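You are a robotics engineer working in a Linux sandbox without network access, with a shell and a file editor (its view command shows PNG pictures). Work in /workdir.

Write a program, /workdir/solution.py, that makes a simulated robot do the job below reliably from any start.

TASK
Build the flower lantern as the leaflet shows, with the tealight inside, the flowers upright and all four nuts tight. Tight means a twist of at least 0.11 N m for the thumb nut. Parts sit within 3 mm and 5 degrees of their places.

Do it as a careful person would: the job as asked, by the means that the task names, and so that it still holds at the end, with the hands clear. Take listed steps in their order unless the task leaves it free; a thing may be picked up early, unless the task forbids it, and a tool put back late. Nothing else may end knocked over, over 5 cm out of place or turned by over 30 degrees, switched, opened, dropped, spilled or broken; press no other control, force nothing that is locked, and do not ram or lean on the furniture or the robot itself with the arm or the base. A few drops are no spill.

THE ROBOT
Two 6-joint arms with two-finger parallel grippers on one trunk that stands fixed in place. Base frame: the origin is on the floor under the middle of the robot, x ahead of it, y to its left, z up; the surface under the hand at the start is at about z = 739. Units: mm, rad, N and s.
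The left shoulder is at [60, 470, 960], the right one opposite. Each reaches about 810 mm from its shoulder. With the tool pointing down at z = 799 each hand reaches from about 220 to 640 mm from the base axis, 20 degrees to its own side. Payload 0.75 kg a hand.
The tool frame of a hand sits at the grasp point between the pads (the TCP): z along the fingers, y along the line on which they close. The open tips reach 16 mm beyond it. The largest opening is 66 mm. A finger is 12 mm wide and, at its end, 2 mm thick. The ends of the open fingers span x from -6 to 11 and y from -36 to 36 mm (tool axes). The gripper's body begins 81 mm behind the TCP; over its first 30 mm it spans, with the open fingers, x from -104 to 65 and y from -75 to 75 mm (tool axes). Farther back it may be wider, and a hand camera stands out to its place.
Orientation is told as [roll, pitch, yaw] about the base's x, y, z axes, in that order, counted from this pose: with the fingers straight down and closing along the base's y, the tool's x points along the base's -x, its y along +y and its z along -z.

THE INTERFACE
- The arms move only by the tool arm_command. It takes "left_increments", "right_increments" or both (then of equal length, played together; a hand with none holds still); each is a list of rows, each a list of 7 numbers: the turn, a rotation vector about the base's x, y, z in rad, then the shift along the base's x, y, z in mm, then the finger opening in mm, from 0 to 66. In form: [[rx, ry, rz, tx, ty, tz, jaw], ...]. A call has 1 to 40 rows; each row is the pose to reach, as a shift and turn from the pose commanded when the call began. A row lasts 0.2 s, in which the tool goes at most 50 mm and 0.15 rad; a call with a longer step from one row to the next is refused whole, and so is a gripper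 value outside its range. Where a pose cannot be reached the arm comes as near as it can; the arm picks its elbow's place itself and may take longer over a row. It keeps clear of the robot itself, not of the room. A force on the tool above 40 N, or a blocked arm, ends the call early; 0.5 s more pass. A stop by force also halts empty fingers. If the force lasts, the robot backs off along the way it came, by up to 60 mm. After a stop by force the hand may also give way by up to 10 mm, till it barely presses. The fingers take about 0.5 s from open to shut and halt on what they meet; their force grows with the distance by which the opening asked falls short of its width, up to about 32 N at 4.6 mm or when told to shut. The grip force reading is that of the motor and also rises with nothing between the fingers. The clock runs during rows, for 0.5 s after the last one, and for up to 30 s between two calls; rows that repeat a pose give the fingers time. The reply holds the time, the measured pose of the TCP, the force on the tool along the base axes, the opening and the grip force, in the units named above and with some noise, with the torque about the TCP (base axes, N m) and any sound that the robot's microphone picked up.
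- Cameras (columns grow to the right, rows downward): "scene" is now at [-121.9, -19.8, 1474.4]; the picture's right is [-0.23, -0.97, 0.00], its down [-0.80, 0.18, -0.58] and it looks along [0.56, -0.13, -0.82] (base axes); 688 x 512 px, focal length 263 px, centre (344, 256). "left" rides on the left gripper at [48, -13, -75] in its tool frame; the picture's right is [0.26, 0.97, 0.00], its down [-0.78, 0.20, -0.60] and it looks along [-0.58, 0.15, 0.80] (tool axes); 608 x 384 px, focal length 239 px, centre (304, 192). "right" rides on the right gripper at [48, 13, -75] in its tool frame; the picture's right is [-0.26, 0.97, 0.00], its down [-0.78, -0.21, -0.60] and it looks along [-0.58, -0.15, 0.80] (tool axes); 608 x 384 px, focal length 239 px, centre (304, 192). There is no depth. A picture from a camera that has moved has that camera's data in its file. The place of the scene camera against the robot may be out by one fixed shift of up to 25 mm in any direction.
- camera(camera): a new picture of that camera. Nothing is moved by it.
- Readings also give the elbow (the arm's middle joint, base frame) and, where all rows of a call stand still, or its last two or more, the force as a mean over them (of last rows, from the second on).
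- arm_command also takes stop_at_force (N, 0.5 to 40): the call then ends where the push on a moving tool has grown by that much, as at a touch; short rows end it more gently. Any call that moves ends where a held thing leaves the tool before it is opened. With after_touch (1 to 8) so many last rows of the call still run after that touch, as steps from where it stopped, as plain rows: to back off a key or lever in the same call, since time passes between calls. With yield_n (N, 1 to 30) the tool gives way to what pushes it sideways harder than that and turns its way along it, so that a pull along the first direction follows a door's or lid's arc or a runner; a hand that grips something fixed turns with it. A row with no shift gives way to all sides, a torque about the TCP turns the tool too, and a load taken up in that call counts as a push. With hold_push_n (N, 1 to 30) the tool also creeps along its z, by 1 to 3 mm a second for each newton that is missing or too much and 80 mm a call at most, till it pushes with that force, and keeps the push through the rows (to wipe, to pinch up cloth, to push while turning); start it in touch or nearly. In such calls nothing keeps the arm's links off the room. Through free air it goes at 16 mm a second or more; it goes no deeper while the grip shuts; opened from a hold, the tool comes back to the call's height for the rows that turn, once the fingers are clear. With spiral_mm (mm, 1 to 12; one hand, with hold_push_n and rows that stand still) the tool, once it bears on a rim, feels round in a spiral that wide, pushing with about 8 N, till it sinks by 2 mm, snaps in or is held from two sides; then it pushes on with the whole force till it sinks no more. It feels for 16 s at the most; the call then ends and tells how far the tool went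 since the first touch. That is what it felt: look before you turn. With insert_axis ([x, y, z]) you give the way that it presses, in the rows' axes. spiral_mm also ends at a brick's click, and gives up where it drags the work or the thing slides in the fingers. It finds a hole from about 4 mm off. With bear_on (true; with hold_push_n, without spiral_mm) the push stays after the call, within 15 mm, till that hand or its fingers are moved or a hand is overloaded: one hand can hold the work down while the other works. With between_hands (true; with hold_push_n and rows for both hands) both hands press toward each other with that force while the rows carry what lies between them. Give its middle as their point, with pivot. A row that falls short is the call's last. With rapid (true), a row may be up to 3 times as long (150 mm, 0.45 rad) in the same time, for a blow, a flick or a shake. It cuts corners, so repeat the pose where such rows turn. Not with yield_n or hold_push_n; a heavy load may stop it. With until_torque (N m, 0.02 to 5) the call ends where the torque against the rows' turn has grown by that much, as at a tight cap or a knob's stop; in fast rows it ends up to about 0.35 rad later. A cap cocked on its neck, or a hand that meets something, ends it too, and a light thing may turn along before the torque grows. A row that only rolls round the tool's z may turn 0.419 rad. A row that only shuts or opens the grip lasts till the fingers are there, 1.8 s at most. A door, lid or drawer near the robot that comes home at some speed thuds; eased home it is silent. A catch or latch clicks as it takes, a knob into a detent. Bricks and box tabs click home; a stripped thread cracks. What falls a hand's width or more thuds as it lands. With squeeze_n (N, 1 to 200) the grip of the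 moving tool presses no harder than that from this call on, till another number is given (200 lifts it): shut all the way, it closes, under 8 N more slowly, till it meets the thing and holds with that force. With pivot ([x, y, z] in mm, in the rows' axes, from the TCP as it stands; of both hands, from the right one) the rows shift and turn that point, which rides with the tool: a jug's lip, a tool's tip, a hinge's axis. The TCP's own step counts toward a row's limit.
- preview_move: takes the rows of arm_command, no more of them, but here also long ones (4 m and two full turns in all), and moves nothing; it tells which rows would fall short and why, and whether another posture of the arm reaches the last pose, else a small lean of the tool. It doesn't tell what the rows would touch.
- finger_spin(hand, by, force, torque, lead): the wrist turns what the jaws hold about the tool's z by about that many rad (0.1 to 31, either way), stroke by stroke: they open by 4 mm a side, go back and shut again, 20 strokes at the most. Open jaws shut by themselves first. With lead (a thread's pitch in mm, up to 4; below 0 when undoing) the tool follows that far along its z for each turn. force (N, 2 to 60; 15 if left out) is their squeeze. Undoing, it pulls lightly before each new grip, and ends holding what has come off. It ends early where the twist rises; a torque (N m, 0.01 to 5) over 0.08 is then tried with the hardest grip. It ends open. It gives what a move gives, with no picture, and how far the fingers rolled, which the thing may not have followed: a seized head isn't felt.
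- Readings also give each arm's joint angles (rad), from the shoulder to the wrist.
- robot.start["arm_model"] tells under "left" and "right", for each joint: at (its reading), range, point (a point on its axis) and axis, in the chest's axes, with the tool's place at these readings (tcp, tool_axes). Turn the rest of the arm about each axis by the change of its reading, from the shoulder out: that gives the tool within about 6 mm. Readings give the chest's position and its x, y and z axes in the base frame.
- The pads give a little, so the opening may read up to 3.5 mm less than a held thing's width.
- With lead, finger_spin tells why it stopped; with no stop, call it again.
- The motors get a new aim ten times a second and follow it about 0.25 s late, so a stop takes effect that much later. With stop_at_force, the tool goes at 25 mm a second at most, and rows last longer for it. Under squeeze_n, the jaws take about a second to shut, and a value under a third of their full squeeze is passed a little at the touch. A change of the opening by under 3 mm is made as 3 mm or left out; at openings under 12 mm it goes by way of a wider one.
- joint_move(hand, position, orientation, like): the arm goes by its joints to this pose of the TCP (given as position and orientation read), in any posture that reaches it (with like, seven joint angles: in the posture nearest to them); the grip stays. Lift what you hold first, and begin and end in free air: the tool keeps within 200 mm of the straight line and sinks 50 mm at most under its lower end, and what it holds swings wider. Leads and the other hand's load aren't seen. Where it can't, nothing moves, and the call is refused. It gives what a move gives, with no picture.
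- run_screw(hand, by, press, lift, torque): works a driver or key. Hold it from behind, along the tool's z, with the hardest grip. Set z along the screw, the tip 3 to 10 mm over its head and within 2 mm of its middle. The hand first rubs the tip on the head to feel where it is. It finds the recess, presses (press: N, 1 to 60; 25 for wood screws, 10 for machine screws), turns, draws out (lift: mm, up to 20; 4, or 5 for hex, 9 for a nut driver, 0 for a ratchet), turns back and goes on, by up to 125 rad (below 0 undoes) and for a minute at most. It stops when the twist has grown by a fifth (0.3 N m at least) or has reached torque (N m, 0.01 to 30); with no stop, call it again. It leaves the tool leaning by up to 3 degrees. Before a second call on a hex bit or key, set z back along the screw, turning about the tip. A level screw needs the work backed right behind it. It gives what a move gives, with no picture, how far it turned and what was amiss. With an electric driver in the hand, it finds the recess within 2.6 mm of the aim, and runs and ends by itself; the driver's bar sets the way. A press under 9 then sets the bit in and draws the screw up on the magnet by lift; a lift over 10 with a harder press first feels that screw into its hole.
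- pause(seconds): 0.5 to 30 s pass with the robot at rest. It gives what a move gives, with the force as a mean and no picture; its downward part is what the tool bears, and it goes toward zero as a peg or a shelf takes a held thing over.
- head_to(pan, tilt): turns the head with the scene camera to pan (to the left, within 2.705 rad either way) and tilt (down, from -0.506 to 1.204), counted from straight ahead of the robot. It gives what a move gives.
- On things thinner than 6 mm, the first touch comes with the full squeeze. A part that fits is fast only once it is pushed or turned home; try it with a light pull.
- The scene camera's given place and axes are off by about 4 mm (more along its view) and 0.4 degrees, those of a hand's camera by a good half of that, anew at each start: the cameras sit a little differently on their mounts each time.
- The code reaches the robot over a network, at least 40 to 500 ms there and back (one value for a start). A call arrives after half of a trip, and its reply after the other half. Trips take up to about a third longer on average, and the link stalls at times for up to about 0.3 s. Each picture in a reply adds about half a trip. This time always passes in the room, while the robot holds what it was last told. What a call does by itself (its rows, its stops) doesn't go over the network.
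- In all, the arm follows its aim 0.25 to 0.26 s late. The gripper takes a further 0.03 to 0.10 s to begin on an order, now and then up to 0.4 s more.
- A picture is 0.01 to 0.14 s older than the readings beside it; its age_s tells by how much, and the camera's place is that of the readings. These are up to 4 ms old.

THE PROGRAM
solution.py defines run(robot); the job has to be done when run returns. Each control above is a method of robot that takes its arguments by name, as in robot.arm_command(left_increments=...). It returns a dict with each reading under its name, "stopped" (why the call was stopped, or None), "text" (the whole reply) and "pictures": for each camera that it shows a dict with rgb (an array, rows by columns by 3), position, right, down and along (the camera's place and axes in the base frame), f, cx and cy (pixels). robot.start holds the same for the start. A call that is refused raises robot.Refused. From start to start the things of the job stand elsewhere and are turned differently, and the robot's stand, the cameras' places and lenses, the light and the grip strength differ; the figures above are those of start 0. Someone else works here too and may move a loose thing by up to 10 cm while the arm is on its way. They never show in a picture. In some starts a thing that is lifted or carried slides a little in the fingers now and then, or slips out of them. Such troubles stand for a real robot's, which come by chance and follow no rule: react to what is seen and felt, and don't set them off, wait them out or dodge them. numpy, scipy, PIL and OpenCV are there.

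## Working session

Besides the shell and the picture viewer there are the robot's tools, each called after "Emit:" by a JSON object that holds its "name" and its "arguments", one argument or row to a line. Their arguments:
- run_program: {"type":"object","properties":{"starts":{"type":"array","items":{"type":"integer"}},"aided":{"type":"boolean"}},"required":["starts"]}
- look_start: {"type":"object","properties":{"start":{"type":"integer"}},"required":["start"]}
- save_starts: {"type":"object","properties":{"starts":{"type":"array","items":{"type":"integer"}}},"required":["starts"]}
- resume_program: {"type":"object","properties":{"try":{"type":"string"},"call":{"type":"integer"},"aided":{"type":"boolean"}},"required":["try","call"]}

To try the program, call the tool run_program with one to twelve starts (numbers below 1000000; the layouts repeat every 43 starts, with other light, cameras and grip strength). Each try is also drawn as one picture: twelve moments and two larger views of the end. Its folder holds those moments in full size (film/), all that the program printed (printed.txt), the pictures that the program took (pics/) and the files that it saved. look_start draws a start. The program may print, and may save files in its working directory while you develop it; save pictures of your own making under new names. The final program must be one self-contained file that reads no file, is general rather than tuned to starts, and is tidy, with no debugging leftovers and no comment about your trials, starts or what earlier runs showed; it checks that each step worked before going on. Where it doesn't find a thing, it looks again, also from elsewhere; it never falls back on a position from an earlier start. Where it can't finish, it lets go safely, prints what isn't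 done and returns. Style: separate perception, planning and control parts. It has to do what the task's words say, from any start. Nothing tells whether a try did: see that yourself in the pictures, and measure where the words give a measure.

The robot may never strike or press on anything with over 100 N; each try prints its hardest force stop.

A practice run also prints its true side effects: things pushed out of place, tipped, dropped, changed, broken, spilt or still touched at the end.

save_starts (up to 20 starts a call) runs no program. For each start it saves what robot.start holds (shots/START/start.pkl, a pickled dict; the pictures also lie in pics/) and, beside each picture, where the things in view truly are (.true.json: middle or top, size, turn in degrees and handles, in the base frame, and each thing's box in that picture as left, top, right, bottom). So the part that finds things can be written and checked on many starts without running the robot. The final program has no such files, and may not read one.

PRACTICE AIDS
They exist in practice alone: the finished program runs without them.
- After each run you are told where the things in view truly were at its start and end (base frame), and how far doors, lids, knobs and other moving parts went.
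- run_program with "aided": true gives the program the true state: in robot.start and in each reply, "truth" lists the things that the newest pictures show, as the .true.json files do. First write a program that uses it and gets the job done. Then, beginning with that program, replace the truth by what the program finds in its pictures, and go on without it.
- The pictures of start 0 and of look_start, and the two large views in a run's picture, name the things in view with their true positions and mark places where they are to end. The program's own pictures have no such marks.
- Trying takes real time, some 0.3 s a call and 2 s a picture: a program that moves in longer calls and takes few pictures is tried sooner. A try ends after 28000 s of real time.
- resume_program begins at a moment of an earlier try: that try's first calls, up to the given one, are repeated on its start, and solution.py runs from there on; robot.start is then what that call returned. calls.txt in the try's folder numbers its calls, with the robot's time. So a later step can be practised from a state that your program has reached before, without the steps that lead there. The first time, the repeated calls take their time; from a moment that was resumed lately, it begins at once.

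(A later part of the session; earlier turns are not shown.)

```bash
cd /workdir; cat dev/p8_skills.py
```

```text
# ======================================================================================
# Control: the hands' skills
# ======================================================================================

PARKED = {side: pose((260, 440 * sign, 1000), POINTING_DOWN) for side, sign in SIDES.items()}
# From where the left hand surveys the bench (x, y, z, roll, pitch, yaw); the right one mirrors it.
SURVEY = ((240, 370, 1000, 0.1, 0.3, 0.2), (330, 330, 1000, 0, 0.2, -0.2), (430, 340, 980, 0.1, -0.1, 0.6),
          (530, 300, 965, 0, -0.35, -0.3), (510, 210, 975, 0.15, -0.3, 0.5), (520, 150, 965, -0.35, -0.4, -0.9),
          (430, 130, 990, -0.35, -0.1, -1.6), (400, 200, 950, 0.05, 0.15, -2.3), (290, 130, 1020, -0.25, 0.1, -1.2),
          (250, 130, 980, -0.1, 0.15, -0.3), (350, 150, 950, 0.2, -0.2, 0.5), (450, 140, 950, -0.15, -0.25, 0.0),
          (400, 300, 1010, 0, 0.1, 2.0))
# The aim is off by these shifts in turn, where a part doesn't go in at once.
SEARCH = np.vstack([np.zeros((2, 3)), 1.2 * ring_directions(4), 2.2 * ring_directions(6) @ rot_z(0.5), 3.2 * ring_directions(6)])
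STROKE = 2.7          # the wrist rolls from minus to plus this angle
FREE_RUN = 36.0       # a nut that is set on its rod turns at least this far before it meets the roof
NUT_OPENING = 27.0
TIGHT = 0.19          # the twist, in N m, to which the nuts are tightened; the wrist's friction is part of it


class Hand:
    """An arm that takes, carries and puts the bench's parts."""

    def __init__(self, arm, planner):
        self.arm, self.side, self.planner, self.bench = arm, arm.side, planner, planner.bench
        self.part = self.grip = self.held = None  # what it holds, how, and at which pose in the tool's frame
        self.goal = None                          # the pose, in the base's frame, at which that is to sit
        self.view = None

    # ---- moving and looking

    def load(self):
        return np.zeros((0, 3)) if self.part is None else apply(self.held, self.part.shape.skin[::7])

    def aloft(self, T):
        return self.planner.aloft(self.side, T, self.load())

    def travel(self, T):
        self.arm.follow(self.planner.way(self.side, self.arm.tool, T, self.load()))
        self.carry()

    def park(self):
        if np.linalg.norm(difference(self.arm.tool, PARKED[self.side])[:3]) > 40:
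            self.travel(self.aloft(PARKED[self.side]))

    def carry(self):
        if self.part is not None:
            self.part.pose = self.arm.tool @ self.held

    def look(self):
        self.carry()
        self.view = self.arm.look()
        return self.view

    def survey(self, variant):
        """Views of this hand's half of the bench; each variant looks from somewhat elsewhere."""
        sign, views = SIDES[self.side], []
        if self.part is None:
            self.arm.jaw = FULL_OPENING
        for x, y, z, roll, pitch, yaw in SURVEY:
            place = np.array([x, y * sign, z]) + min(variant, 1) * rot_z(2.4 * variant) @ (35, 0, 0)
            self.travel(self.aloft(pose(place, tool_axes(roll * sign, pitch, yaw * sign + 0.3 * np.sin(variant)))))
            views.append(self.look())
            if self.part is not None:
                self.view.free = self.view.uncovered(self.load())
        self.park()
        return views

    def locate(self, part, shift=3.0):
        """Corrects, by the last view, the pose of a part that stands on the bench."""
        if part is self.bench.base:
            return self.locate_lantern(shift)
        flat = tilt_of(part.pose) < 0.1 and part.shape is not PANE and self.bench.beyond_edge(part.pose[:3, 3]) < -2
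        lean = 0.003 if flat else 0.03 if part.shape.turns else 0.08
        spread = spread_of([shift, shift, 0.5 if flat else 1.2], [lean, lean, shift / max(part.shape.radius, 40)])
        fit = fit_shape(part.shape, levelled(part.pose) if flat else part.pose, spread, [self.view], self.bench.others(part))
        log("   locate", part.shape.name, txt(fit.pose), mm(difference(fit.pose, part.pose)), "%.2f %d" % (fit.support, fit.seen))
        debug(self.view, part.shape, fit.pose, self.bench.others(part), False, (), fit.support)
        if fit.seen > 60:
            if fit.support < 0.5:
                raise Trouble(f"the {part.shape.name} is not where it was")
            part.pose = fit.pose

    def locate_lantern(self, shift, pivot=None, swing=0.0):
        """Corrects the lantern's pose by the last view; it may have swung about a pivot."""
        bench = self.bench
        guesses = swung(bench.base.pose, bench.base.pose[:3, 3] if pivot is None else pivot, swing)
        fit = fit_lantern(guesses, spread_of([shift, shift, max(0.5, shift / 4)], [0.003, 0.003, shift / 80]), [self.view], bench)
        debug(self.view, BASE, fit.pose, bench.others(*bench.lantern()), False, bench.riders(), fit.support)
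        if fit.seen > 60:
            if fit.support < 0.47:
                raise Trouble("the lantern is not where it was")
            bench.move_base(fit.pose)

    def squared(self, held):
        """A pose in the tool's frame without what the pads don't allow."""
        axes, shape = held[:3, :3], self.part.shape
        point = apply(held, self.grip.point) * [1, 0, 1]
        axes = turn_between(axes[:, 2], unit(axes[:, 2] * [1, 0, 1])) @ axes
        if shape in (POST, PANE):
            axes = axes @ rot_z(-wrap(np.arctan2(axes[1, 0], axes[1, 1]), np.pi))
        return pose(point, axes) @ pose(-self.grip.point)

    def feel_held(self, pivoted=False):
        """Looks how the held part lies between the pads."""
        fit = fit_held(self.part.shape, self.squared(self.held), self.look(), pivoted)
        log("   held", mm(difference(fit.pose, self.held)), "%.2f %d" % (fit.support, fit.seen))
        debug(self.view, self.part.shape, fit.pose, (), True, (), fit.support)
        if fit.support < 0.35:
            raise Trouble(f"the {self.part.shape.name} isn't seen between the fingers")
        self.held = fit.pose
        self.carry()

    # ---- taking and putting

    def holds(self, width):
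        return -3.8 < self.arm.opening - width < 1.5 and self.arm.opening > 1.2

    def grasp(self, part, grip, tool):
        """Looks at the part from near and shuts the fingers on it; returns where the tool was to be for that."""
        arm, in_part = self.arm, inverse(part.pose) @ tool
        arm.jaw = grip.opening
        self.travel(backed(tool, STAND_OFF))
        self.look()
        self.locate(part)
        tool = part.pose @ in_part
        arm.line(backed(tool, 22))
        arm.line(backed(tool, 5), 60)
        arm.settle(tool, across=1.0, along=1.0, angle=0.02)
        log("   at grip", mm(arm.miss(tool, (0, 0, 0))))
        arm.set_jaw(0)
        log("   width", arm.opening)
        if not self.holds(grip.width):
            raise Trouble(f"the grip missed the {part.shape.name}")
        return tool

    def take(self, part, grip):
        arm = self.arm
        tool = self.grasp(part, grip, self.planner.taking(self.side, part, grip, self.planner.obstacles(part))[1])
        self.part, self.grip = part, grip
        self.held = self.squared(inverse(arm.tool) @ tool @ grip.held)
        into = np.kron(np.eye(2), arm.tool[:3, :3].T)
        spread = into @ spread_of([1.5, 1.5, 0.5], [0.005, 0.005, 0.02]) @ into.T
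        fit = fit_shape(part.shape, self.held, spread, [self.look()], self.bench.others(part), held=True)
        log("   gripped", mm(difference(fit.pose, self.held)), "%.2f %d" % (fit.support, fit.seen))
        self.held = fit.pose
        arm.line(raised(arm.tool, LIFT), 60)
        self.feel_held()

    def press(self, T, depth):
        """Goes down to depth below T, or bears on what is in the way; returns how far above T the tool then is."""
        self.arm.line(raised(T, -depth), 20, bearing=True)
        self.carry()
        return self.arm.tool[2, 3] - T[2, 3]

    def let_go(self):
        self.arm.relax()
        self.carry()
        self.arm.set_jaw(self.arm.opening + 1 + RELEASE)
        self.part = None
        self.arm.line(raised(self.arm.tool, STAND_OFF), 60)

    def put(self, places):
        """Stands the held part on the best of the places."""
        part = self.part
        tool = self.planner.putting(self.side, part.shape, places, self.held, self.grip.width, self.planner.obstacles(part))[1]
        if tool is None:
            raise Trouble(f"the {part.shape.name} can't be put down as it is held")
        place, tipped = tool @ self.held, tilt_of(tool @ self.held) > 0.1
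        self.travel(raised(tool, LIFT + 5))
        self.feel_held()
        self.arm.line(raised(place @ inverse(self.held), 8), 60)
        left = self.press(place @ inverse(self.held), 4)
        log("   put", "%.1f" % left, self.arm.force)
        if left > 3:
            raise Trouble(f"something is in the way of the {part.shape.name}")
        self.let_go()
        part.pose = standing(*part.middle[:2], places[0][2, 3], yaw_of(part.pose))
        self.look()
        self.locate(part, 5.0 if tipped else 2.0)

    def drag(self, grip, route):
        """Slides the lantern over the board, by each of the route's shifts in turn, watching how it swings."""
        arm, bench = self.arm, self.bench
        tool = self.grasp(bench.base, grip, bench.base.pose @ grip.tool)
        handle = apply(bench.base.pose, grip.point)
        in_tool, start, origin = apply(inverse(tool), handle), arm.tool, bench.base.pose[:3, 3]
        bench.move_base(shifted(bench.base.pose, (apply(start, in_tool) - handle) * [1, 1, 0]))
        for shift in route[1:]:
            step = (origin + shift - bench.base.pose[:3, 3]) * [1, 1, 0]
            goal = shifted(arm.tool, apply(trailing(bench.base.pose, grip, step), grip.point) - apply(bench.base.pose, grip.point))
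            goal = pose([*goal[:2, 3], start[2, 3] - 1], start[:3, :3])
            if self.planner.stretch(self.side, wrists(goal)) > WRIST_REACH + 5:
                break
            arm.line(goal, 60, bearing=True)
            T, handle = trailing(bench.base.pose, grip, step), apply(arm.tool, in_tool)
            bench.move_base(shifted(T, (handle - apply(T, grip.point)) * [1, 1, 0]))
            log("   drag", mm(arm.miss(goal, (0, 0, 0))), arm.force, arm.opening)
            if grip.width == ROD_WIDTH:
                self.look()
                self.locate_lantern(3.0, handle, 0.4)
        self.press(pose([*arm.tool[:2, 3], start[2, 3]], arm.tool[:3, :3]), 3)
        self.let_go()
        self.look()
        self.locate_lantern(5.0, handle, 0.4)

    def withdraw(self):
        """Gets clear after some trouble, with the part only if that is still held."""
        arm = self.arm
        arm.relax()
        if self.part is not None and not self.holds(self.grip.width):
            self.part = None
        if self.part is None and arm.jaw == 0:
            arm.set_jaw(arm.opening + 1 + RELEASE)
        arm.line(self.aloft(arm.tool), 60)
        self.park()

    # ---- building

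    def aim(self, height):
        """The tool's pose with the held part at a height over its seat."""
        base = self.bench.base.pose
        return pose(apply(base, self.goal[:3, 3] + UP * height), rot_z(yaw_of(base)) @ self.goal[:3, :3]) @ inverse(self.held)

    def viewpoint(self, near):
        """A pose level with near from which the camera shows the lantern well."""
        group, best = self.bench.lantern(), (-np.inf, near)
        for shift in np.vstack([np.zeros(3), *(radius * ring_directions(8) for radius in (45, 90, 135))]):
            T = shifted(near, shift)
            if 800 - 3 * np.linalg.norm(shift) > best[0] and self.planner.stretch(self.side, wrists(T)) < WRIST_REACH:
                others = [*self.bench.others(*group, self.part), Part(self.part.shape, T @ self.held)]
                length = np.minimum(group_edges(group, np.eye(4), self.view.moved_to(T), others, False)[4], 3).sum()
                best = max(best, (min(length, 800) - 3 * np.linalg.norm(shift), T), key=lambda pair: pair[0])
        return best[1]

    def bring(self, seat):
        """Brings the held part near a seat and finds how the two lie."""
        bench, shape = self.bench, self.part.shape
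        if shape is NUT:
            self.held = pose(self.held[:3, 3], self.grip.held[:3, :3])
        tool = self.planner.building(self.side, shape, seat, self.held, self.grip.width, self.planner.obstacles(self.part))[1]
        if tool is None:
            raise Trouble(f"the {shape.name} can't be built in as it is held")
        axes = (inverse(bench.base.pose) @ tool @ self.held)[:3, :3]
        self.goal = pose(SEATS[shape][seat][:3, 3], axes)
        if shape is NUT:
            self.goal[:3, :3] = rot_z(self.arm.postures([tool])[0][5] + STROKE) @ axes
        self.travel(self.viewpoint(self.aloft(self.aim(ENTRY[shape] + 12))))
        self.feel_held()
        self.locate_lantern(4.0)
        self.travel(self.aim(ENTRY[shape] + 16))

    def hover(self, entry, offset, pivoted):
        """Sets the held part just over the height at which something guides it to its seat; returns the
        tool's pose at the touch."""
        arm, guided = self.arm, entry < ENTRY[self.part.shape]
        arm.line(self.aim(entry + 6), 25, guided)
        self.feel_held(pivoted)
        self.locate_lantern(1.5)
        if self.part.shape is NUT:
            self.held = pose(self.held[:3, 3], self.grip.held[:3, :3])
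        over = shifted(self.aim(entry + 3), offset)
        arm.line(over, 20, guided)
        arm.settle(over, self.held[:3, 3], across=0.7, tries=3, bearing=guided)
        log("   above", mm(arm.miss(over, self.held[:3, 3])), arm.force, arm.bias * 1e3)
        return raised(over, -3)

    def feed(self, entry, offsets):
        """Sets the held part into what guides it from a height over its seat on, searching if it lands on the rim."""
        for k, offset in enumerate(offsets):
            left = self.press(self.hover(entry, offset, k > 0), 7)
            log("   in %.1f" % left, self.arm.force)
            if left < -3.7 and (self.arm.force[2] < 9 or entry < 10):
                return
            self.arm.line(self.aim(entry + 11), 30, bearing=True)
        raise Trouble(f"the {self.part.shape.name} doesn't go in")

    def lower(self):
        """Leads the held part down to its seat."""
        arm, shape = self.arm, self.part.shape
        if ENTRY[shape] > 30:
            arm.line(self.aim(ENTRY[shape] - 30), 30, bearing=True)
            arm.line(self.aim(18), 45, bearing=True)
            log("   down", mm(arm.miss(self.aim(18), self.held[:3, 3])), arm.force)
        if shape is POST:
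            self.feed(BASE_TOP - POCKET_FLOOR, 0.6 * SEARCH[:12])
        for depth in (4, 6, 8):
            left = self.press(self.aim(0), depth)
            log("   seat %.1f" % left, arm.force)
            if left < 2.0:
                break
            if depth < 8:
                arm.line(raised(arm.tool, 6), 30, bearing=True)

    def build(self, seat):
        """Builds in the held part."""
        part, bench = self.part, self.bench
        self.bring(seat)
        if part.shape is NUT:
            return self.screw_on(seat)
        self.feed(ENTRY[part.shape], SEARCH)
        self.lower()
        self.let_go()
        part.seat, part.pose = seat, bench.seat_pose(part.shape, seat)
        try:
            self.look()
            self.locate_lantern(2.0)
            seen = look_at_seat(part.shape, seat, [self.view], bench, bench.others(part))
            if seen is None or seen.seat is None:
                raise Trouble(f"the {part.shape.name} doesn't sit in its place")
        except Trouble:
            part.seat = None
            raise

    # ---- the nuts

    def screw_on(self, seat):
        """Starts the held nut on its rod, and screws it down."""
        arm, nut = self.arm, self.part
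        for offset in SEARCH:
            left = self.press(self.hover(ENTRY[NUT], offset, False), 7)
            log("   on rod %.1f" % left, arm.force)
            turned = STROKE - arm.joints[5]
            arm.roll(turned)
            arm.relax()
            self.feel_held()
            height = nut.pose[2, 3] - self.bench.seat_pose(NUT, seat)[2, 3]
            log("   height %.1f" % height)
            if height < ENTRY[NUT] - 2.2:
                self.part, nut.seat, nut.pose = None, seat, raised(self.bench.seat_pose(NUT, seat), height)
                return self.screw_down(nut, turned)
            arm.line(self.aim(ENTRY[NUT] + 11), 30, bearing=True)
            arm.roll(-STROKE - arm.joints[5])
        raise Trouble("the nut doesn't go on its rod")

    def over_nut(self, nut, axes):
        """The tool's pose to turn a nut, with the fingertips clear of the roof."""
        plate = self.bench.seat_pose(NUT, nut.seat)[2, 3]
        return pose([*nut.pose[:2, 3], max(plate + 3.5, nut.pose[2, 3] + 2) + FINGERTIP], axes)

    def return_to(self, nut):
        """Brings the open fingers round a nut that is on its rod."""
        grip = BUILDING_GRIPS[NUT][0]
        tool = self.planner.building(self.side, NUT, nut.seat, grip.held, grip.width, self.planner.obstacles(nut))[1]
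        axes = rot_z(self.arm.postures([tool])[0][5] - STROKE) @ tool[:3, :3]
        self.arm.jaw = NUT_OPENING + 4
        self.travel(raised(self.over_nut(nut, axes), 25))
        self.look()
        self.locate_lantern(3.0)
        self.arm.line(raised(self.over_nut(nut, axes), 14), 30)
        self.arm.settle(raised(self.over_nut(nut, axes), 10), across=1.0)
        self.arm.line(raised(self.over_nut(nut, axes), 2), 30)

    def regrip(self, nut):
        """Opens, rolls back and shuts on the nut again; returns its gap over the roof."""
        arm, bench = self.arm, self.bench
        arm.set_jaw(NUT_OPENING)
        views = [self.look()]
        arm.roll(-STROKE - arm.joints[5])
        fit = fit_shape(NUT, nut.pose, spread_of([1.5, 1.5, 1], [0.002, 0.002, 1e-4]), [*views, self.look()], bench.others(nut))
        gap = fit.pose[2, 3] - bench.seat_pose(NUT, nut.seat)[2, 3]
        log("   nut gap %.2f" % gap, mm(difference(fit.pose, nut.pose))[:3], "%.2f" % fit.support, apply(inverse(arm.tool), fit.pose[:3, 3]))
        debug(self.view, NUT, fit.pose, (), False, (), fit.support)
        if fit.support < 0.4:
            raise Trouble("the nut isn't seen on its rod")
        bench.move_base(shifted(bench.base.pose, (fit.pose - nut.pose)[:3, 3] * [1, 1, 0]))
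        nut.pose = levelled(fit.pose)
        tool = self.over_nut(nut, rot_z(yaw_of(arm.tool @ pose(axes=POINTING_DOWN))) @ POINTING_DOWN)
        miss = arm.miss(tool, (0, 0, 12))
        if np.hypot(*miss[:2]) > 1.5 or abs(miss[2]) > 1.5 or np.hypot(*miss[3:5]) > 0.025:
            arm.settle(tool, (0, 0, 12), across=1.0, along=1.2, angle=0.016)
            log("   settled", mm(miss), mm(arm.miss(tool, (0, 0, 12))))
        arm.set_jaw(0)
        if not self.holds(2 * NUT_RADIUS):
            raise Trouble("the grip missed the nut")
        return gap

    def stroke(self, free):
        """Turns the gripped nut, briskly by as much as it is known to run free and then step by step,
        till it resists or the wrist's stroke ends; tells whether it resists."""
        arm = self.arm
        if free > 0.3 and arm.roll(min(free, STROKE - arm.joints[5]), until_torque=0.12):
            return True
        while arm.joints[5] < STROKE - 0.1:
            arm.roll(0.15)
            log("   step q6 %.2f" % arm.joints[5], "%.2f" % arm.twist, arm.force)
            if arm.twist > 0.095:
                return True
        return False

    def tighten(self):
        """Twists the gripped nut, pressing on it so that the lantern doesn't turn along; tells whether it is tight."""
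        arm, twists = self.arm, [0.0]
        for k in range(14):
            arm.roll(0.025, sink=0.7 * (k < 8))
            twists.append(arm.twist)
            log("   more q6 %.2f" % arm.joints[5], "%.2f" % arm.twist, arm.force)
            if min(twists[-2:]) > TIGHT or (k > 2 and max(twists[-3:]) < 0.07) or arm.joints[5] > STROKE + 0.25:
                break
        return min(twists[-2:]) > TIGHT or np.median(twists[-5:]) > 0.8 * TIGHT

    def screw_down(self, nut, turned=None):
        """Screws down a nut round which the fingers are, and which has been turned by that much, if that is known."""
        arm = self.arm
        for _ in range(14):
            gap = self.regrip(nut)
            begin = arm.joints[5]
            free = 2 * STROKE * (gap > 1.8) if turned is None else FREE_RUN - turned
            nut.tight = self.stroke(free) and self.tighten()
            turned = turned and turned + arm.joints[5] - begin
            log("   turned", turned, arm.twist, arm.force, nut.tight)
            if nut.tight:
                break
            arm.relax()
            nut.pose = raised(nut.pose, -0.6)
        self.let_go()
        self.look()
        self.locate_lantern(4.0, nut.pose[:3, 3], 0.75)
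        if not nut.tight:
            raise Trouble("the nut doesn't get tight")
```

```bash
cd /workdir; cat dev/p5_world.py dev/p5z_find.py; cat dev/hooks.py
```

```text
# ======================================================================================
# What is known of the bench
# ======================================================================================

TABLE = 739.0
RACK = Shape("rack", "tan", 4.0, 2).block((52, 18, 13)).finish()
POST_TOP = POCKET_FLOOR + POST_HEIGHT

# Where the parts belong, in the base's frame, in the leaflet's order.
SEATS = {
    TEALIGHT: [pose(UP * BASE_TOP)],
    POST: [pose(place + UP * POCKET_FLOOR) for place in ROD_PLACES],
    PANE: [standing(0, 0, BASE_TOP, k * np.pi / 2) @ pose((0, 40, 0)) for k in range(4)],
    ROOF: [pose(UP * POST_TOP)],
    NUT: [pose(place + UP * (POST_TOP + ROOF_PLATE)) for place in ROD_PLACES],
}
# How far above its seat a part first meets what guides it there.
ENTRY = {TEALIGHT: RING_TOP - BASE_TOP, POST: ROD_TOP - POCKET_FLOOR, PANE: POST_TOP - BASE_TOP,
         ROOF: ROD_TOP - POST_TOP, NUT: ROD_TOP - POST_TOP - ROOF_PLATE}


def steps_from(shape):
    return list(SEATS)[list(SEATS).index(shape):]


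class Part:
    """A thing at its pose; seat is its number among SEATS once it is built in."""

    def __init__(self, shape, T):
        self.shape, self.pose, self.seat = shape, T, None
        self.tight = self.retried = False

    @property
    def middle(self):
        return apply(self.pose, self.shape.middle)

    @property
    def skin(self):
        return apply(self.pose, self.shape.skin)


class Bench:
    """The board, the parts and the panes' racks."""

    def __init__(self):
        self.board = pose((450, 0, TABLE + BOARD_SIZE[2]))  # the middle of its top, until it is found
        self.base = Part(BASE, self.board)
        self.parts, self.racks = [self.base], []

    @property
    def level(self):
        return self.board[2, 3]

    def loose(self, shape=None):
        return [part for part in self.parts if shape in (None, part.shape) and part.seat is None]

    def built(self, shape=None):
        return [part for part in self.parts if shape in (None, part.shape) and part.seat is not None]

    def lantern(self):
        return [self.base, *self.built()]

    def open_seats(self, shape):
        return [k for k in range(len(SEATS[shape])) if k not in [part.seat for part in self.built(shape)]]

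    def missing(self, shape):
        return len(SEATS[shape]) - sum(part.shape is shape for part in self.parts)

    def due(self):
        """The shape that is to be built in next, or None."""
        return next((shape for shape in SEATS if self.open_seats(shape)), None)

    def riders(self):
        """The parts that are built in, with their poses in the base's frame."""
        return [Part(part.shape, inverse(self.base.pose) @ part.pose) for part in self.built()]

    def seat_pose(self, shape, seat):
        return self.base.pose @ SEATS[shape][seat]

    def others(self, *parts):
        return [part for part in self.parts + self.racks if part not in parts]

    def move_base(self, T):
        change, self.base.pose = T @ inverse(self.base.pose), T
        for part in self.built():
            part.pose = change @ part.pose

    def beyond_edge(self, points):
        """How far points lie outside the board's outline."""
        return (abs(apply(inverse(self.board), points)[..., :2]) - BOARD_SIZE[:2] / 2).max(-1)

    def outward(self, point):
        """The direction in which the board's nearest edge faces."""
        local = apply(inverse(self.board), point)[:2]
        axis = np.argmax(abs(local) - BOARD_SIZE[:2] / 2)
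        return self.board[:3, axis] * np.sign(local[axis])

    def height_over_ground(self, points):
        """The distance of points from the board or the table."""
        over = points[..., 2] - self.level
        return np.minimum(np.maximum(over, self.beyond_edge(points)), over + BOARD_SIZE[2])

    def ceiling(self):
        """The height above which all is clear."""
        return max([self.level + ROD_TOP] + [part.pose[2, 3] + part.shape.height for part in self.built()]) + 18


# ======================================================================================
# Perception: finding the board and the parts
# ======================================================================================

def white_balance(views):
    """The gains that make the pale, nearly grey things in one camera's views neutral."""
    pixels = np.vstack([view.rgb[::4, ::4][view.free[::4, ::4] > 0] for view in views]).astype(np.float32)
    pixels = pixels[(pixels.min(1) > 90) & (pixels.max(1) < 250)]
    gains = np.ones(3, np.float32)
    for allowed in (0.25, 0.12, 0.08):
        tints = np.diff(np.log(pixels * gains), axis=1)
        pale = np.median(pixels[np.linalg.norm(tints, axis=1) < allowed], 0)
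        gains = 188 / pale
    return gains


class Votes:
    """How far the views agree that each point of a grid has each colour."""

    def __init__(self, views, low, high, step):
        self.step = step
        self.points = np.mgrid[tuple(slice(a, b, step) for a, b in zip(low, high))].transpose(3, 1, 2, 0).astype(np.float32)
        self.shares = np.zeros((len(COLOURS), *self.points.shape[:3]), np.float32)
        weights = np.full(self.points.shape[:3], 0.3, np.float32)
        for view in views:
            colours = view.colours
            for level, points in enumerate(self.points):
                pixels, depth = view.project(points)
                weight = sample(view.free, pixels, cv2.INTER_NEAREST) * (depth > 60) * np.clip(300 / depth.clip(1), 0, 1.5) ** 2
                weights[level] += weight
                for shares, colour in zip(self.shares, colours[:-1]):
                    shares[level] += weight * sample(colour, pixels) / 255
        self.shares /= weights

    def match(self, shape, axes, foot):
        """For each place of the grid's plan, how well the shape fits there with these axes and
        with its origin at the height foot."""
        middle = axes @ shape.middle
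        half = int(shape.bound / self.step) + 3
        plan = np.mgrid[-half:half + 1, -half:half + 1, 0:1][..., 0].transpose(1, 2, 0) * self.step
        inner, outer = np.zeros((2, *self.points.shape[1:3]))
        counts = np.full(2, 1e-6)
        for shares, height in zip(self.shares[COLOURS.index(shape.colour)], self.points[:, 0, 0, 2]):
            if abs(height - foot - middle[2]) < shape.bound + 10:
                local = (plan + middle * [1, 1, 0] + UP * (height - foot)) @ axes
                outside = np.min([outside_by(planes, local) for planes in shape.solids], 0)
                for k, (total, mask) in enumerate(((inner, outside < 0.4), (outer, (outside > 5) & (outside < 11) & (height > foot)))):
                    if mask.any():
                        total += cv2.filter2D(shares, -1, mask.astype(np.float32), borderType=cv2.BORDER_CONSTANT)
                        counts[k] += mask.sum()
        return inner / counts[0] - 0.8 * outer / counts[1]

    def forget(self, part):
        """Takes out the votes that a known part accounts for."""
        near = np.linalg.norm(self.points - part.middle, axis=-1) < part.shape.bound + 14
        local = apply(inverse(part.pose), self.points[near]) * [1, 1, part.shape is not BASE]
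        margin = 12 if part.shape is NUT else 8 if part.shape is BASE else 5
        near[near] = np.min([outside_by(planes, local) for planes in part.shape.solids], 0) < margin
        self.shares[:, near] = 0

    def candidates(self, shape, attitudes, count):
        """The best (score, pose) of the shape over the (axes, foot) given, no two at one place."""
        scores = np.array([self.match(shape, axes, foot) for axes, foot in attitudes])
        best, found = scores.max(0), []
        for _ in range(count):
            i, j = np.unravel_index(best.argmax(), best.shape)
            axes, foot = attitudes[scores[:, i, j].argmax()]
            place = self.points[0, i, j]
            found.append((best[i, j], pose([*(place - axes @ shape.middle)[:2], foot], axes)))
            best[np.linalg.norm(self.points[0] - place, axis=-1) < max(15, 0.7 * shape.radius)] = -1
        return found


def find_board(views):
    """The pose of the middle of the board's top."""
    votes = Votes(views, (100, -600, TABLE + 5), (800, 600, TABLE + 6), 5.0)
    guess = votes.candidates(BOARD, [(rot_z(yaw), TABLE) for yaw in np.arange(-0.3, 0.31, 0.03)], 1)[0][1]
    fit = fit_shape(BOARD, guess, spread_of([6, 6, 3], [0.01, 0.01, 0.02]), views)
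    if fit.support < 0.3:
        raise Trouble("the board was not found")
    return fit.pose @ pose(UP * BOARD_SIZE[2])


FLAME = Shape("flame", "flame", 2.0, 0).drum(3.5, 12).finish()
FLAME_FOOT = TEALIGHT_HEIGHT + 3


def resting(shape, axes, ground):
    """The height of the origin of a shape that lies on the ground with these axes."""
    return ground - (shape.skin @ axes[2]).min()


def flat_guesses(shape, votes, bench, count, fallen):
    """Likely poses of a part with flat sides, in lists of one: standing or, a post, fallen."""
    step = 10 / shape.bound
    turns = [rot_z(yaw) for yaw in np.arange(0, 2 * np.pi / shape.turns, 0.4 if shape is POST else step)]
    attitudes = [(axes, bench.level) for axes in turns]
    if fallen and shape is not PANE:
        turns += [rot_z(yaw) @ rot_x(np.pi / 2) for yaw in np.arange(0, np.pi, step) if shape is POST]
        attitudes = [(axes, resting(shape, axes, ground)) for axes in turns for ground in (bench.level, bench.level - BOARD_SIZE[2])]
    return [(score, [T]) for score, T in votes.candidates(shape, attitudes, count)]


def round_guesses(shape, votes, bench, count):
    """Lists of likely poses of a nut or the tealight: upright, tipped over the board's edge, or on its side."""
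    mark, anchor = (NUT, NUT.middle) if shape is NUT else (FLAME, FLAME.middle + UP * FLAME_FOOT)
    feet = bench.level + anchor[2] - mark.middle[2] - np.arange(0, 13 if shape is NUT else 25, 3)
    guesses = []
    for score, T in votes.candidates(mark, [(np.eye(3), foot) for foot in feet], count):
        point = apply(T, mark.middle)
        turns = [np.eye(3)]
        if bench.beyond_edge(point) > -shape.radius:
            turns += [rot(lean * np.cross(UP, bench.outward(point))) for lean in (0.3, 0.55, 0.8)]
        turns += [rot(np.pi / 2 * out) for out in ring_directions(12)[:6 if shape is NUT else 12]]
        guesses.append((score, [pose(point - axes @ anchor, axes) for axes in turns]))
    return guesses


def nearest_views(views, point, count):
    """The views that show a point from nearest."""
    showing = [view for view in views if view.shows(point)]
    return sorted(showing, key=lambda view: np.linalg.norm(view.eye - point))[:count]


def fit_loose(shape, poses, views, bench):
    """The best fit of a loose part, from some poses at one place."""
    near, best = nearest_views(views, apply(poses[0], shape.middle), 6), Fit(poses[0], None)
    for T in poses:
        lean = 0.03 if shape is PANE else 0.004 if shape.turns and tilt_of(T) < 0.1 else 0.1
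        spread = spread_of([2.5, 2.5, 0.7 if shape.turns else 2], [lean, lean, 0.2 if shape is POST else 0.08])
        fit = fit_shape(shape, T, carried(spread, T[:3, 3] - apply(T, shape.middle)), near, bench.others())
        if fit.seen > 150 and fit.support > best.support + 0.02:
            best = fit
        if best.support > 0.6 and tilt_of(best.pose) < 0.15 and bench.beyond_edge(best.pose[:3, 3]) < -3:
            break
    return best


def accept(shape, fit, bench, least):
    """Adds a fitted part to the bench if it is well supported, rests on the ground and is a new one."""
    part = Part(shape, fit.pose)
    log("  ", shape.name, "0.00", txt(fit.pose @ pose(shape.middle)), "%.2f %d" % (fit.support, fit.seen))
    if (fit.support > least and bench.missing(shape) and abs(bench.height_over_ground(part.skin).min()) < 6
            and all(np.linalg.norm(part.middle - other.middle) > 16 for other in bench.parts)):
        bench.parts.append(part)


def find_parts(shape, views, votes, bench, fallen):
    """Adds to the bench the missing parts of a shape that the views show."""
    count, doubtful = bench.missing(shape) + 4, []
    for score, poses in flat_guesses(shape, votes, bench, count, fallen) if shape.turns else round_guesses(shape, votes, bench, count):
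        if bench.missing(shape) and score > 0.1:
            doubtful.append(fit_loose(shape, poses, views, bench))
            accept(shape, doubtful[-1], bench, 0.72)
    for fit in sorted(doubtful, key=lambda fit: -fit.support) if bench.missing(shape) else ():
        accept(shape, fit, bench, 0.45 if shape is NUT else 0.58)


def swung(T, pivot, most):
    """T, and T turned ever farther about an upright axis through the pivot."""
    angles = sorted(0.12 * np.arange(-int(most / 0.12), int(most / 0.12) + 1), key=abs)
    return [standing(*pivot, angle) @ pose(-np.array(pivot)) @ T for angle in angles]


def fit_lantern(guesses, spread, views, bench, *ignored):
    """The best fit of the base with what is built on it; the first good one ends the search."""
    best, others, riders = Fit(None, None), bench.others(*bench.lantern(), *ignored), bench.riders()
    for T in guesses:
        near = views if len(views) < 3 else nearest_views(views, apply(T, BASE.middle), 5)
        fit = fit_shape(BASE, levelled(T), spread, near, others, riders=riders)
        log("   lantern", txt(fit.pose), mm(difference(fit.pose, bench.base.pose)), "%.2f %d" % (fit.support, fit.seen))
        if best.pose is None or fit.support > best.support + 0.02:
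            best = fit
        if best.support > (0.58 if bench.built(ROOF) else 0.68):
            break
    return best


def find_lantern(views, votes, bench):
    """Finds the base, with what is built on it, where it was or else anywhere."""
    last = bench.base.pose
    mark, height = (ROOF, POST_TOP) if bench.built(ROOF) else (BASE, 0)
    attitudes = [(rot_z(yaw), bench.level + height) for yaw in np.arange(0, np.pi / 2, 0.1)]
    guesses = [raised(T, -height) @ turn for _, T in votes.candidates(mark, attitudes, 2)
               for turn in sorted(symmetries(BASE), key=lambda turn: abs(wrap(yaw_of(T @ turn) - yaw_of(last))))]
    symmetric = all(len(bench.built(shape)) in (0, len(SEATS[shape])) for shape in SEATS)
    best = fit_lantern([last, *guesses[::4 if symmetric else 1]], spread_of([4, 4, 0.7], [0.003, 0.003, 0.08]), views, bench)
    if best.support < 0.42:
        raise Trouble("the lantern's base was not found")
    bench.move_base(best.pose)


def look_at_seat(shape, seat, views, bench, others, least=0.45):
    """The part that the views show at or just over a seat, or None. Its seat is set if it sits there."""
    best, lean = Fit(None, None), 0.04 if shape is TEALIGHT else 0.01
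    for height in (0, 5):
        guess = raised(bench.seat_pose(shape, seat), height)
        fit = fit_shape(shape, guess, spread_of([0.7, 0.7, 2], [lean, lean, 0.1 if shape is POST else 0.01]), views, others)
        if fit.support > best.support + 0.05:
            best = fit
    if best.support < least:
        return None
    part, off = Part(shape, best.pose), difference(best.pose, bench.seat_pose(shape, seat))
    log("   at seat", shape.name, seat, mm(off), "%.2f %d" % (best.support, best.seen))
    if shape is NUT and off[2] < ENTRY[NUT] - 1.5 or off[2] < 2.5 and tilt_of(best.pose) < 0.08:
        part.seat, part.pose = seat, raised(bench.seat_pose(shape, seat), off[2] * (shape is NUT))
    return part


def take_stock(views, bench, in_hands, first):
    """Finds anew where the lantern and all the loose parts are: where they were, in the lantern, or elsewhere."""
    middle = bench.board[:3, 3]
    votes = Votes(views, middle - [200, 420, 9], middle + [240, 420, 150 if bench.built(ROOF) else 90], 4.0)
    known = [part for part in bench.loose() if part not in (bench.base, *in_hands)]
    bench.parts = [part for part in bench.lantern() if part.shape is not NUT or part.tight] + in_hands
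    find_lantern(views, votes, bench)
    for part in known:
        accept(part.shape, fit_loose(part.shape, [part.pose], views, bench), bench, 0.66)
    shape = bench.due()
    for seat in bench.open_seats(shape) if shape and not first else ():
        if bench.missing(shape):
            near = nearest_views(views, bench.seat_pose(shape, seat)[:3, 3], 6)
            bench.parts += filter(None, [look_at_seat(shape, seat, near, bench, bench.others(), 0.6)])
    for shape in (ROOF, POST, PANE, NUT, TEALIGHT):
        if bench.missing(shape):
            for part in bench.parts:
                votes.forget(part)
            find_parts(shape, views, votes, bench, fallen=not first)
    for pane in bench.loose(PANE) if first else ():
        if all(np.linalg.norm(pane.middle - rack.middle) > 50 for rack in bench.racks):
            bench.racks.append(Part(RACK, standing(*pane.pose[:2, 3], bench.level, yaw_of(pane.pose))))


# ---- development hooks
import os, pickle, time, traceback, io
np.set_printoptions(precision=2, suppress=True, linewidth=200)
NAMES = {'lantern base': BASE, 'battery tealight': TEALIGHT, 'lantern roof': ROOF, 'grooved post': POST, 'flower pane': PANE, 'thumb nut': NUT}
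SPY = None
class Spy:
    def __init__(s, r):
        s.r = r; s.start = r.start; s.Refused = r.Refused; s.truth = []; s.n = CALL0; s.t = 0; s.pics = 0; s.note(r.start); s.calls = []
    def note(s, rep):
        T = rep.get('truth')
        if T: s.truth = T if isinstance(T, list) else sum(T.values(), [])
        s.t = rep.get('t', s.t)
    def __getattr__(s, n):
        f = getattr(s.r, n)
        def g(**k):
            s.n += 1
            rep = f(**k); s.note(rep)
            if n != 'camera':
                s.calls.append((s.n, n, k, {a: b for a, b in rep.items() if a not in ('pictures', 'truth')}))
                if rep.get('stopped'): log('      STOP', rep['stopped'])
            return rep
        return g
def log(*a):
    with open('log.txt', 'a') as f: print('%4d %4.0f' % (SPY.n, SPY.t), *a, file=f)
def txt(T): return "(%.1f %.1f %.1f yaw %.1f tilt %.1f)" % (*T[:3, 3], np.degrees(yaw_of(T)), np.degrees(tilt_of(T)))
def mm(d): return (d * [1, 1, 1, 1e3, 1e3, 1e3]).round(1)
def truth_note(): return ''
def log_trouble(): log('TROUBLE', traceback.format_exc().strip().split('\n')[-1], [l.split(', in ')[-1] for l in traceback.format_exc().split('\n') if ', in ' in l])
def debug(view, shape, T, others, held, riders=(), support=0):
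    size = 300
    px = group_edges([Part(shape, np.eye(4)), *riders], T, view, others, held)[0]
    W = view.tool @ T if held else T
    if len(px): c = (px.min(0) + px.max(0)) / 2; r = (px.max(0) - px.min(0)).max() / 2 + 14
    else: c = view.project(W[:3, 3])[0]; r = 80
    s = size / 2 / r; M = np.array([[s, 0, size / 2 - c[0] * s], [0, s, size / 2 - c[1] * s]])
    im = cv2.warpAffine(view.rgb[..., ::-1].copy(), M, (size, size), flags=cv2.INTER_CUBIC); im = ((im / 255.) ** 0.7 * 255).astype(np.uint8)
    for p in px: cv2.circle(im, tuple(int(round(a * 16)) for a in (p - c) * s + size / 2), 11, (0, 255, 0), -1, cv2.LINE_AA, 4)
    cv2.putText(im, '%d %s%s %.2f' % (SPY.n, shape.name, ' held' * held, support), (4, 16), 0, 0.55, (0, 255, 255), 2)
    os.makedirs('dbg', exist_ok=True); cv2.imwrite('dbg/%04d_%s.jpg' % (SPY.n, shape.name), im)
    mine = [t for t in SPY.truth if NAMES.get(t['name']) is shape and 'centre' in t]
    if mine:
        m = apply(W, shape.middle); t = min(mine, key=lambda t: np.linalg.norm(m - t['centre']))
        log('        true', t['centre'], t['yaw'], t['tilt'], 'mine-true', (m - t['centre']).round(1))
SHAPES = {s.name: s for s in (BASE, POST, ROOF, NUT, TEALIGHT, PANE, RACK, BOARD)}
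def plain(B):
    parts = B.bench.parts
    P = lambda p: dict(vars(p), shape=p.shape.name)
    return dict(board=B.bench.board, parts=[P(p) for p in parts], racks=[P(p) for p in B.bench.racks],
                top={k: v for k, v in vars(B).items() if isinstance(v, (int, bool, float))},
                arms={k: dict(mount=h.arm.kinematics.mount, errors=h.arm.kinematics.errors, stand=h.arm.kinematics.stand, bias=h.arm.bias, jaw=h.arm.jaw, balance=h.arm.balance, order=h.arm.order,
                              part=None if h.part is None else parts.index(h.part), held=h.held, grip=None if h.part is None else GRIPS[h.part.shape].index(h.grip)) for k, h in B.hands.items()})
def restore(B, S):
    def P(d):
        p = Part(SHAPES[d['shape']], d['pose']); vars(p).update(d, shape=p.shape); return p
    B.bench.board = S['board']; B.bench.parts = [P(d) for d in S['parts']]; B.bench.base = B.bench.parts[0]; B.bench.racks = [P(d) for d in S['racks']]
    vars(B).update(S['top'])
    for k, h in B.hands.items():
        a = S['arms'][k]; K = h.arm.kinematics; K.mount, K.errors, K.stand = a['mount'], a['errors'], a['stand']
        h.arm.bias, h.arm.jaw, h.arm.balance, h.arm.order = a['bias'], a['jaw'], a['balance'], a['order']
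        if a['part'] is not None: h.part = B.bench.parts[a['part']]; h.held = a['held']; h.grip = GRIPS[h.part.shape][a['grip']]
_step, _run, _init, _look_round, _take_charge = Builder.step, run, Builder.__init__, Builder.look_round, Arm.take_charge
STATE = {}
def step(self):
    os.makedirs('state', exist_ok=True); pickle.dump(plain(self), open('state/%04d.pkl' % SPY.n, 'wb'))
    pickle.dump(SPY.calls, open('calls.pkl', 'wb'))
    if STOP(self): raise SystemExit
    _step(self)
def init(self, robot):
    _init(self, robot)
    if RESUME: restore(self, pickle.load(open(RESUME, 'rb')))
def look_round(self):
    if RESUME and not STATE: STATE[0] = 1; return
    _look_round(self)
Builder.step, Builder.__init__, Builder.look_round = step, init, look_round
def run(robot):
    global SPY
    SPY = Spy(robot); t = time.time(); c = time.process_time()
    if RESUME:
        Arm.take_charge = lambda s: _take_charge(s) if STATE else None
        r = dict(robot.start)
        if 'left_position' not in r: r = dict(SPY.pause(seconds=0.5))
        pic = dict(position=[0, 0, 0], right=[1, 0, 0], down=[0, 1, 0], along=[0, 0, 1])
        r['pictures'] = dict(left=pic, right=pic); SPY.start = r
    try: _run(SPY)
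    except SystemExit: print('stopped')
    except Exception: print(traceback.format_exc()[-1500:])
    pickle.dump(SPY.calls, open('calls.pkl', 'wb'))
    print('calls %d sim %.0f real %.0f cpu %.0f' % (SPY.n, SPY.t, time.time() - t, time.process_time() - c))
```

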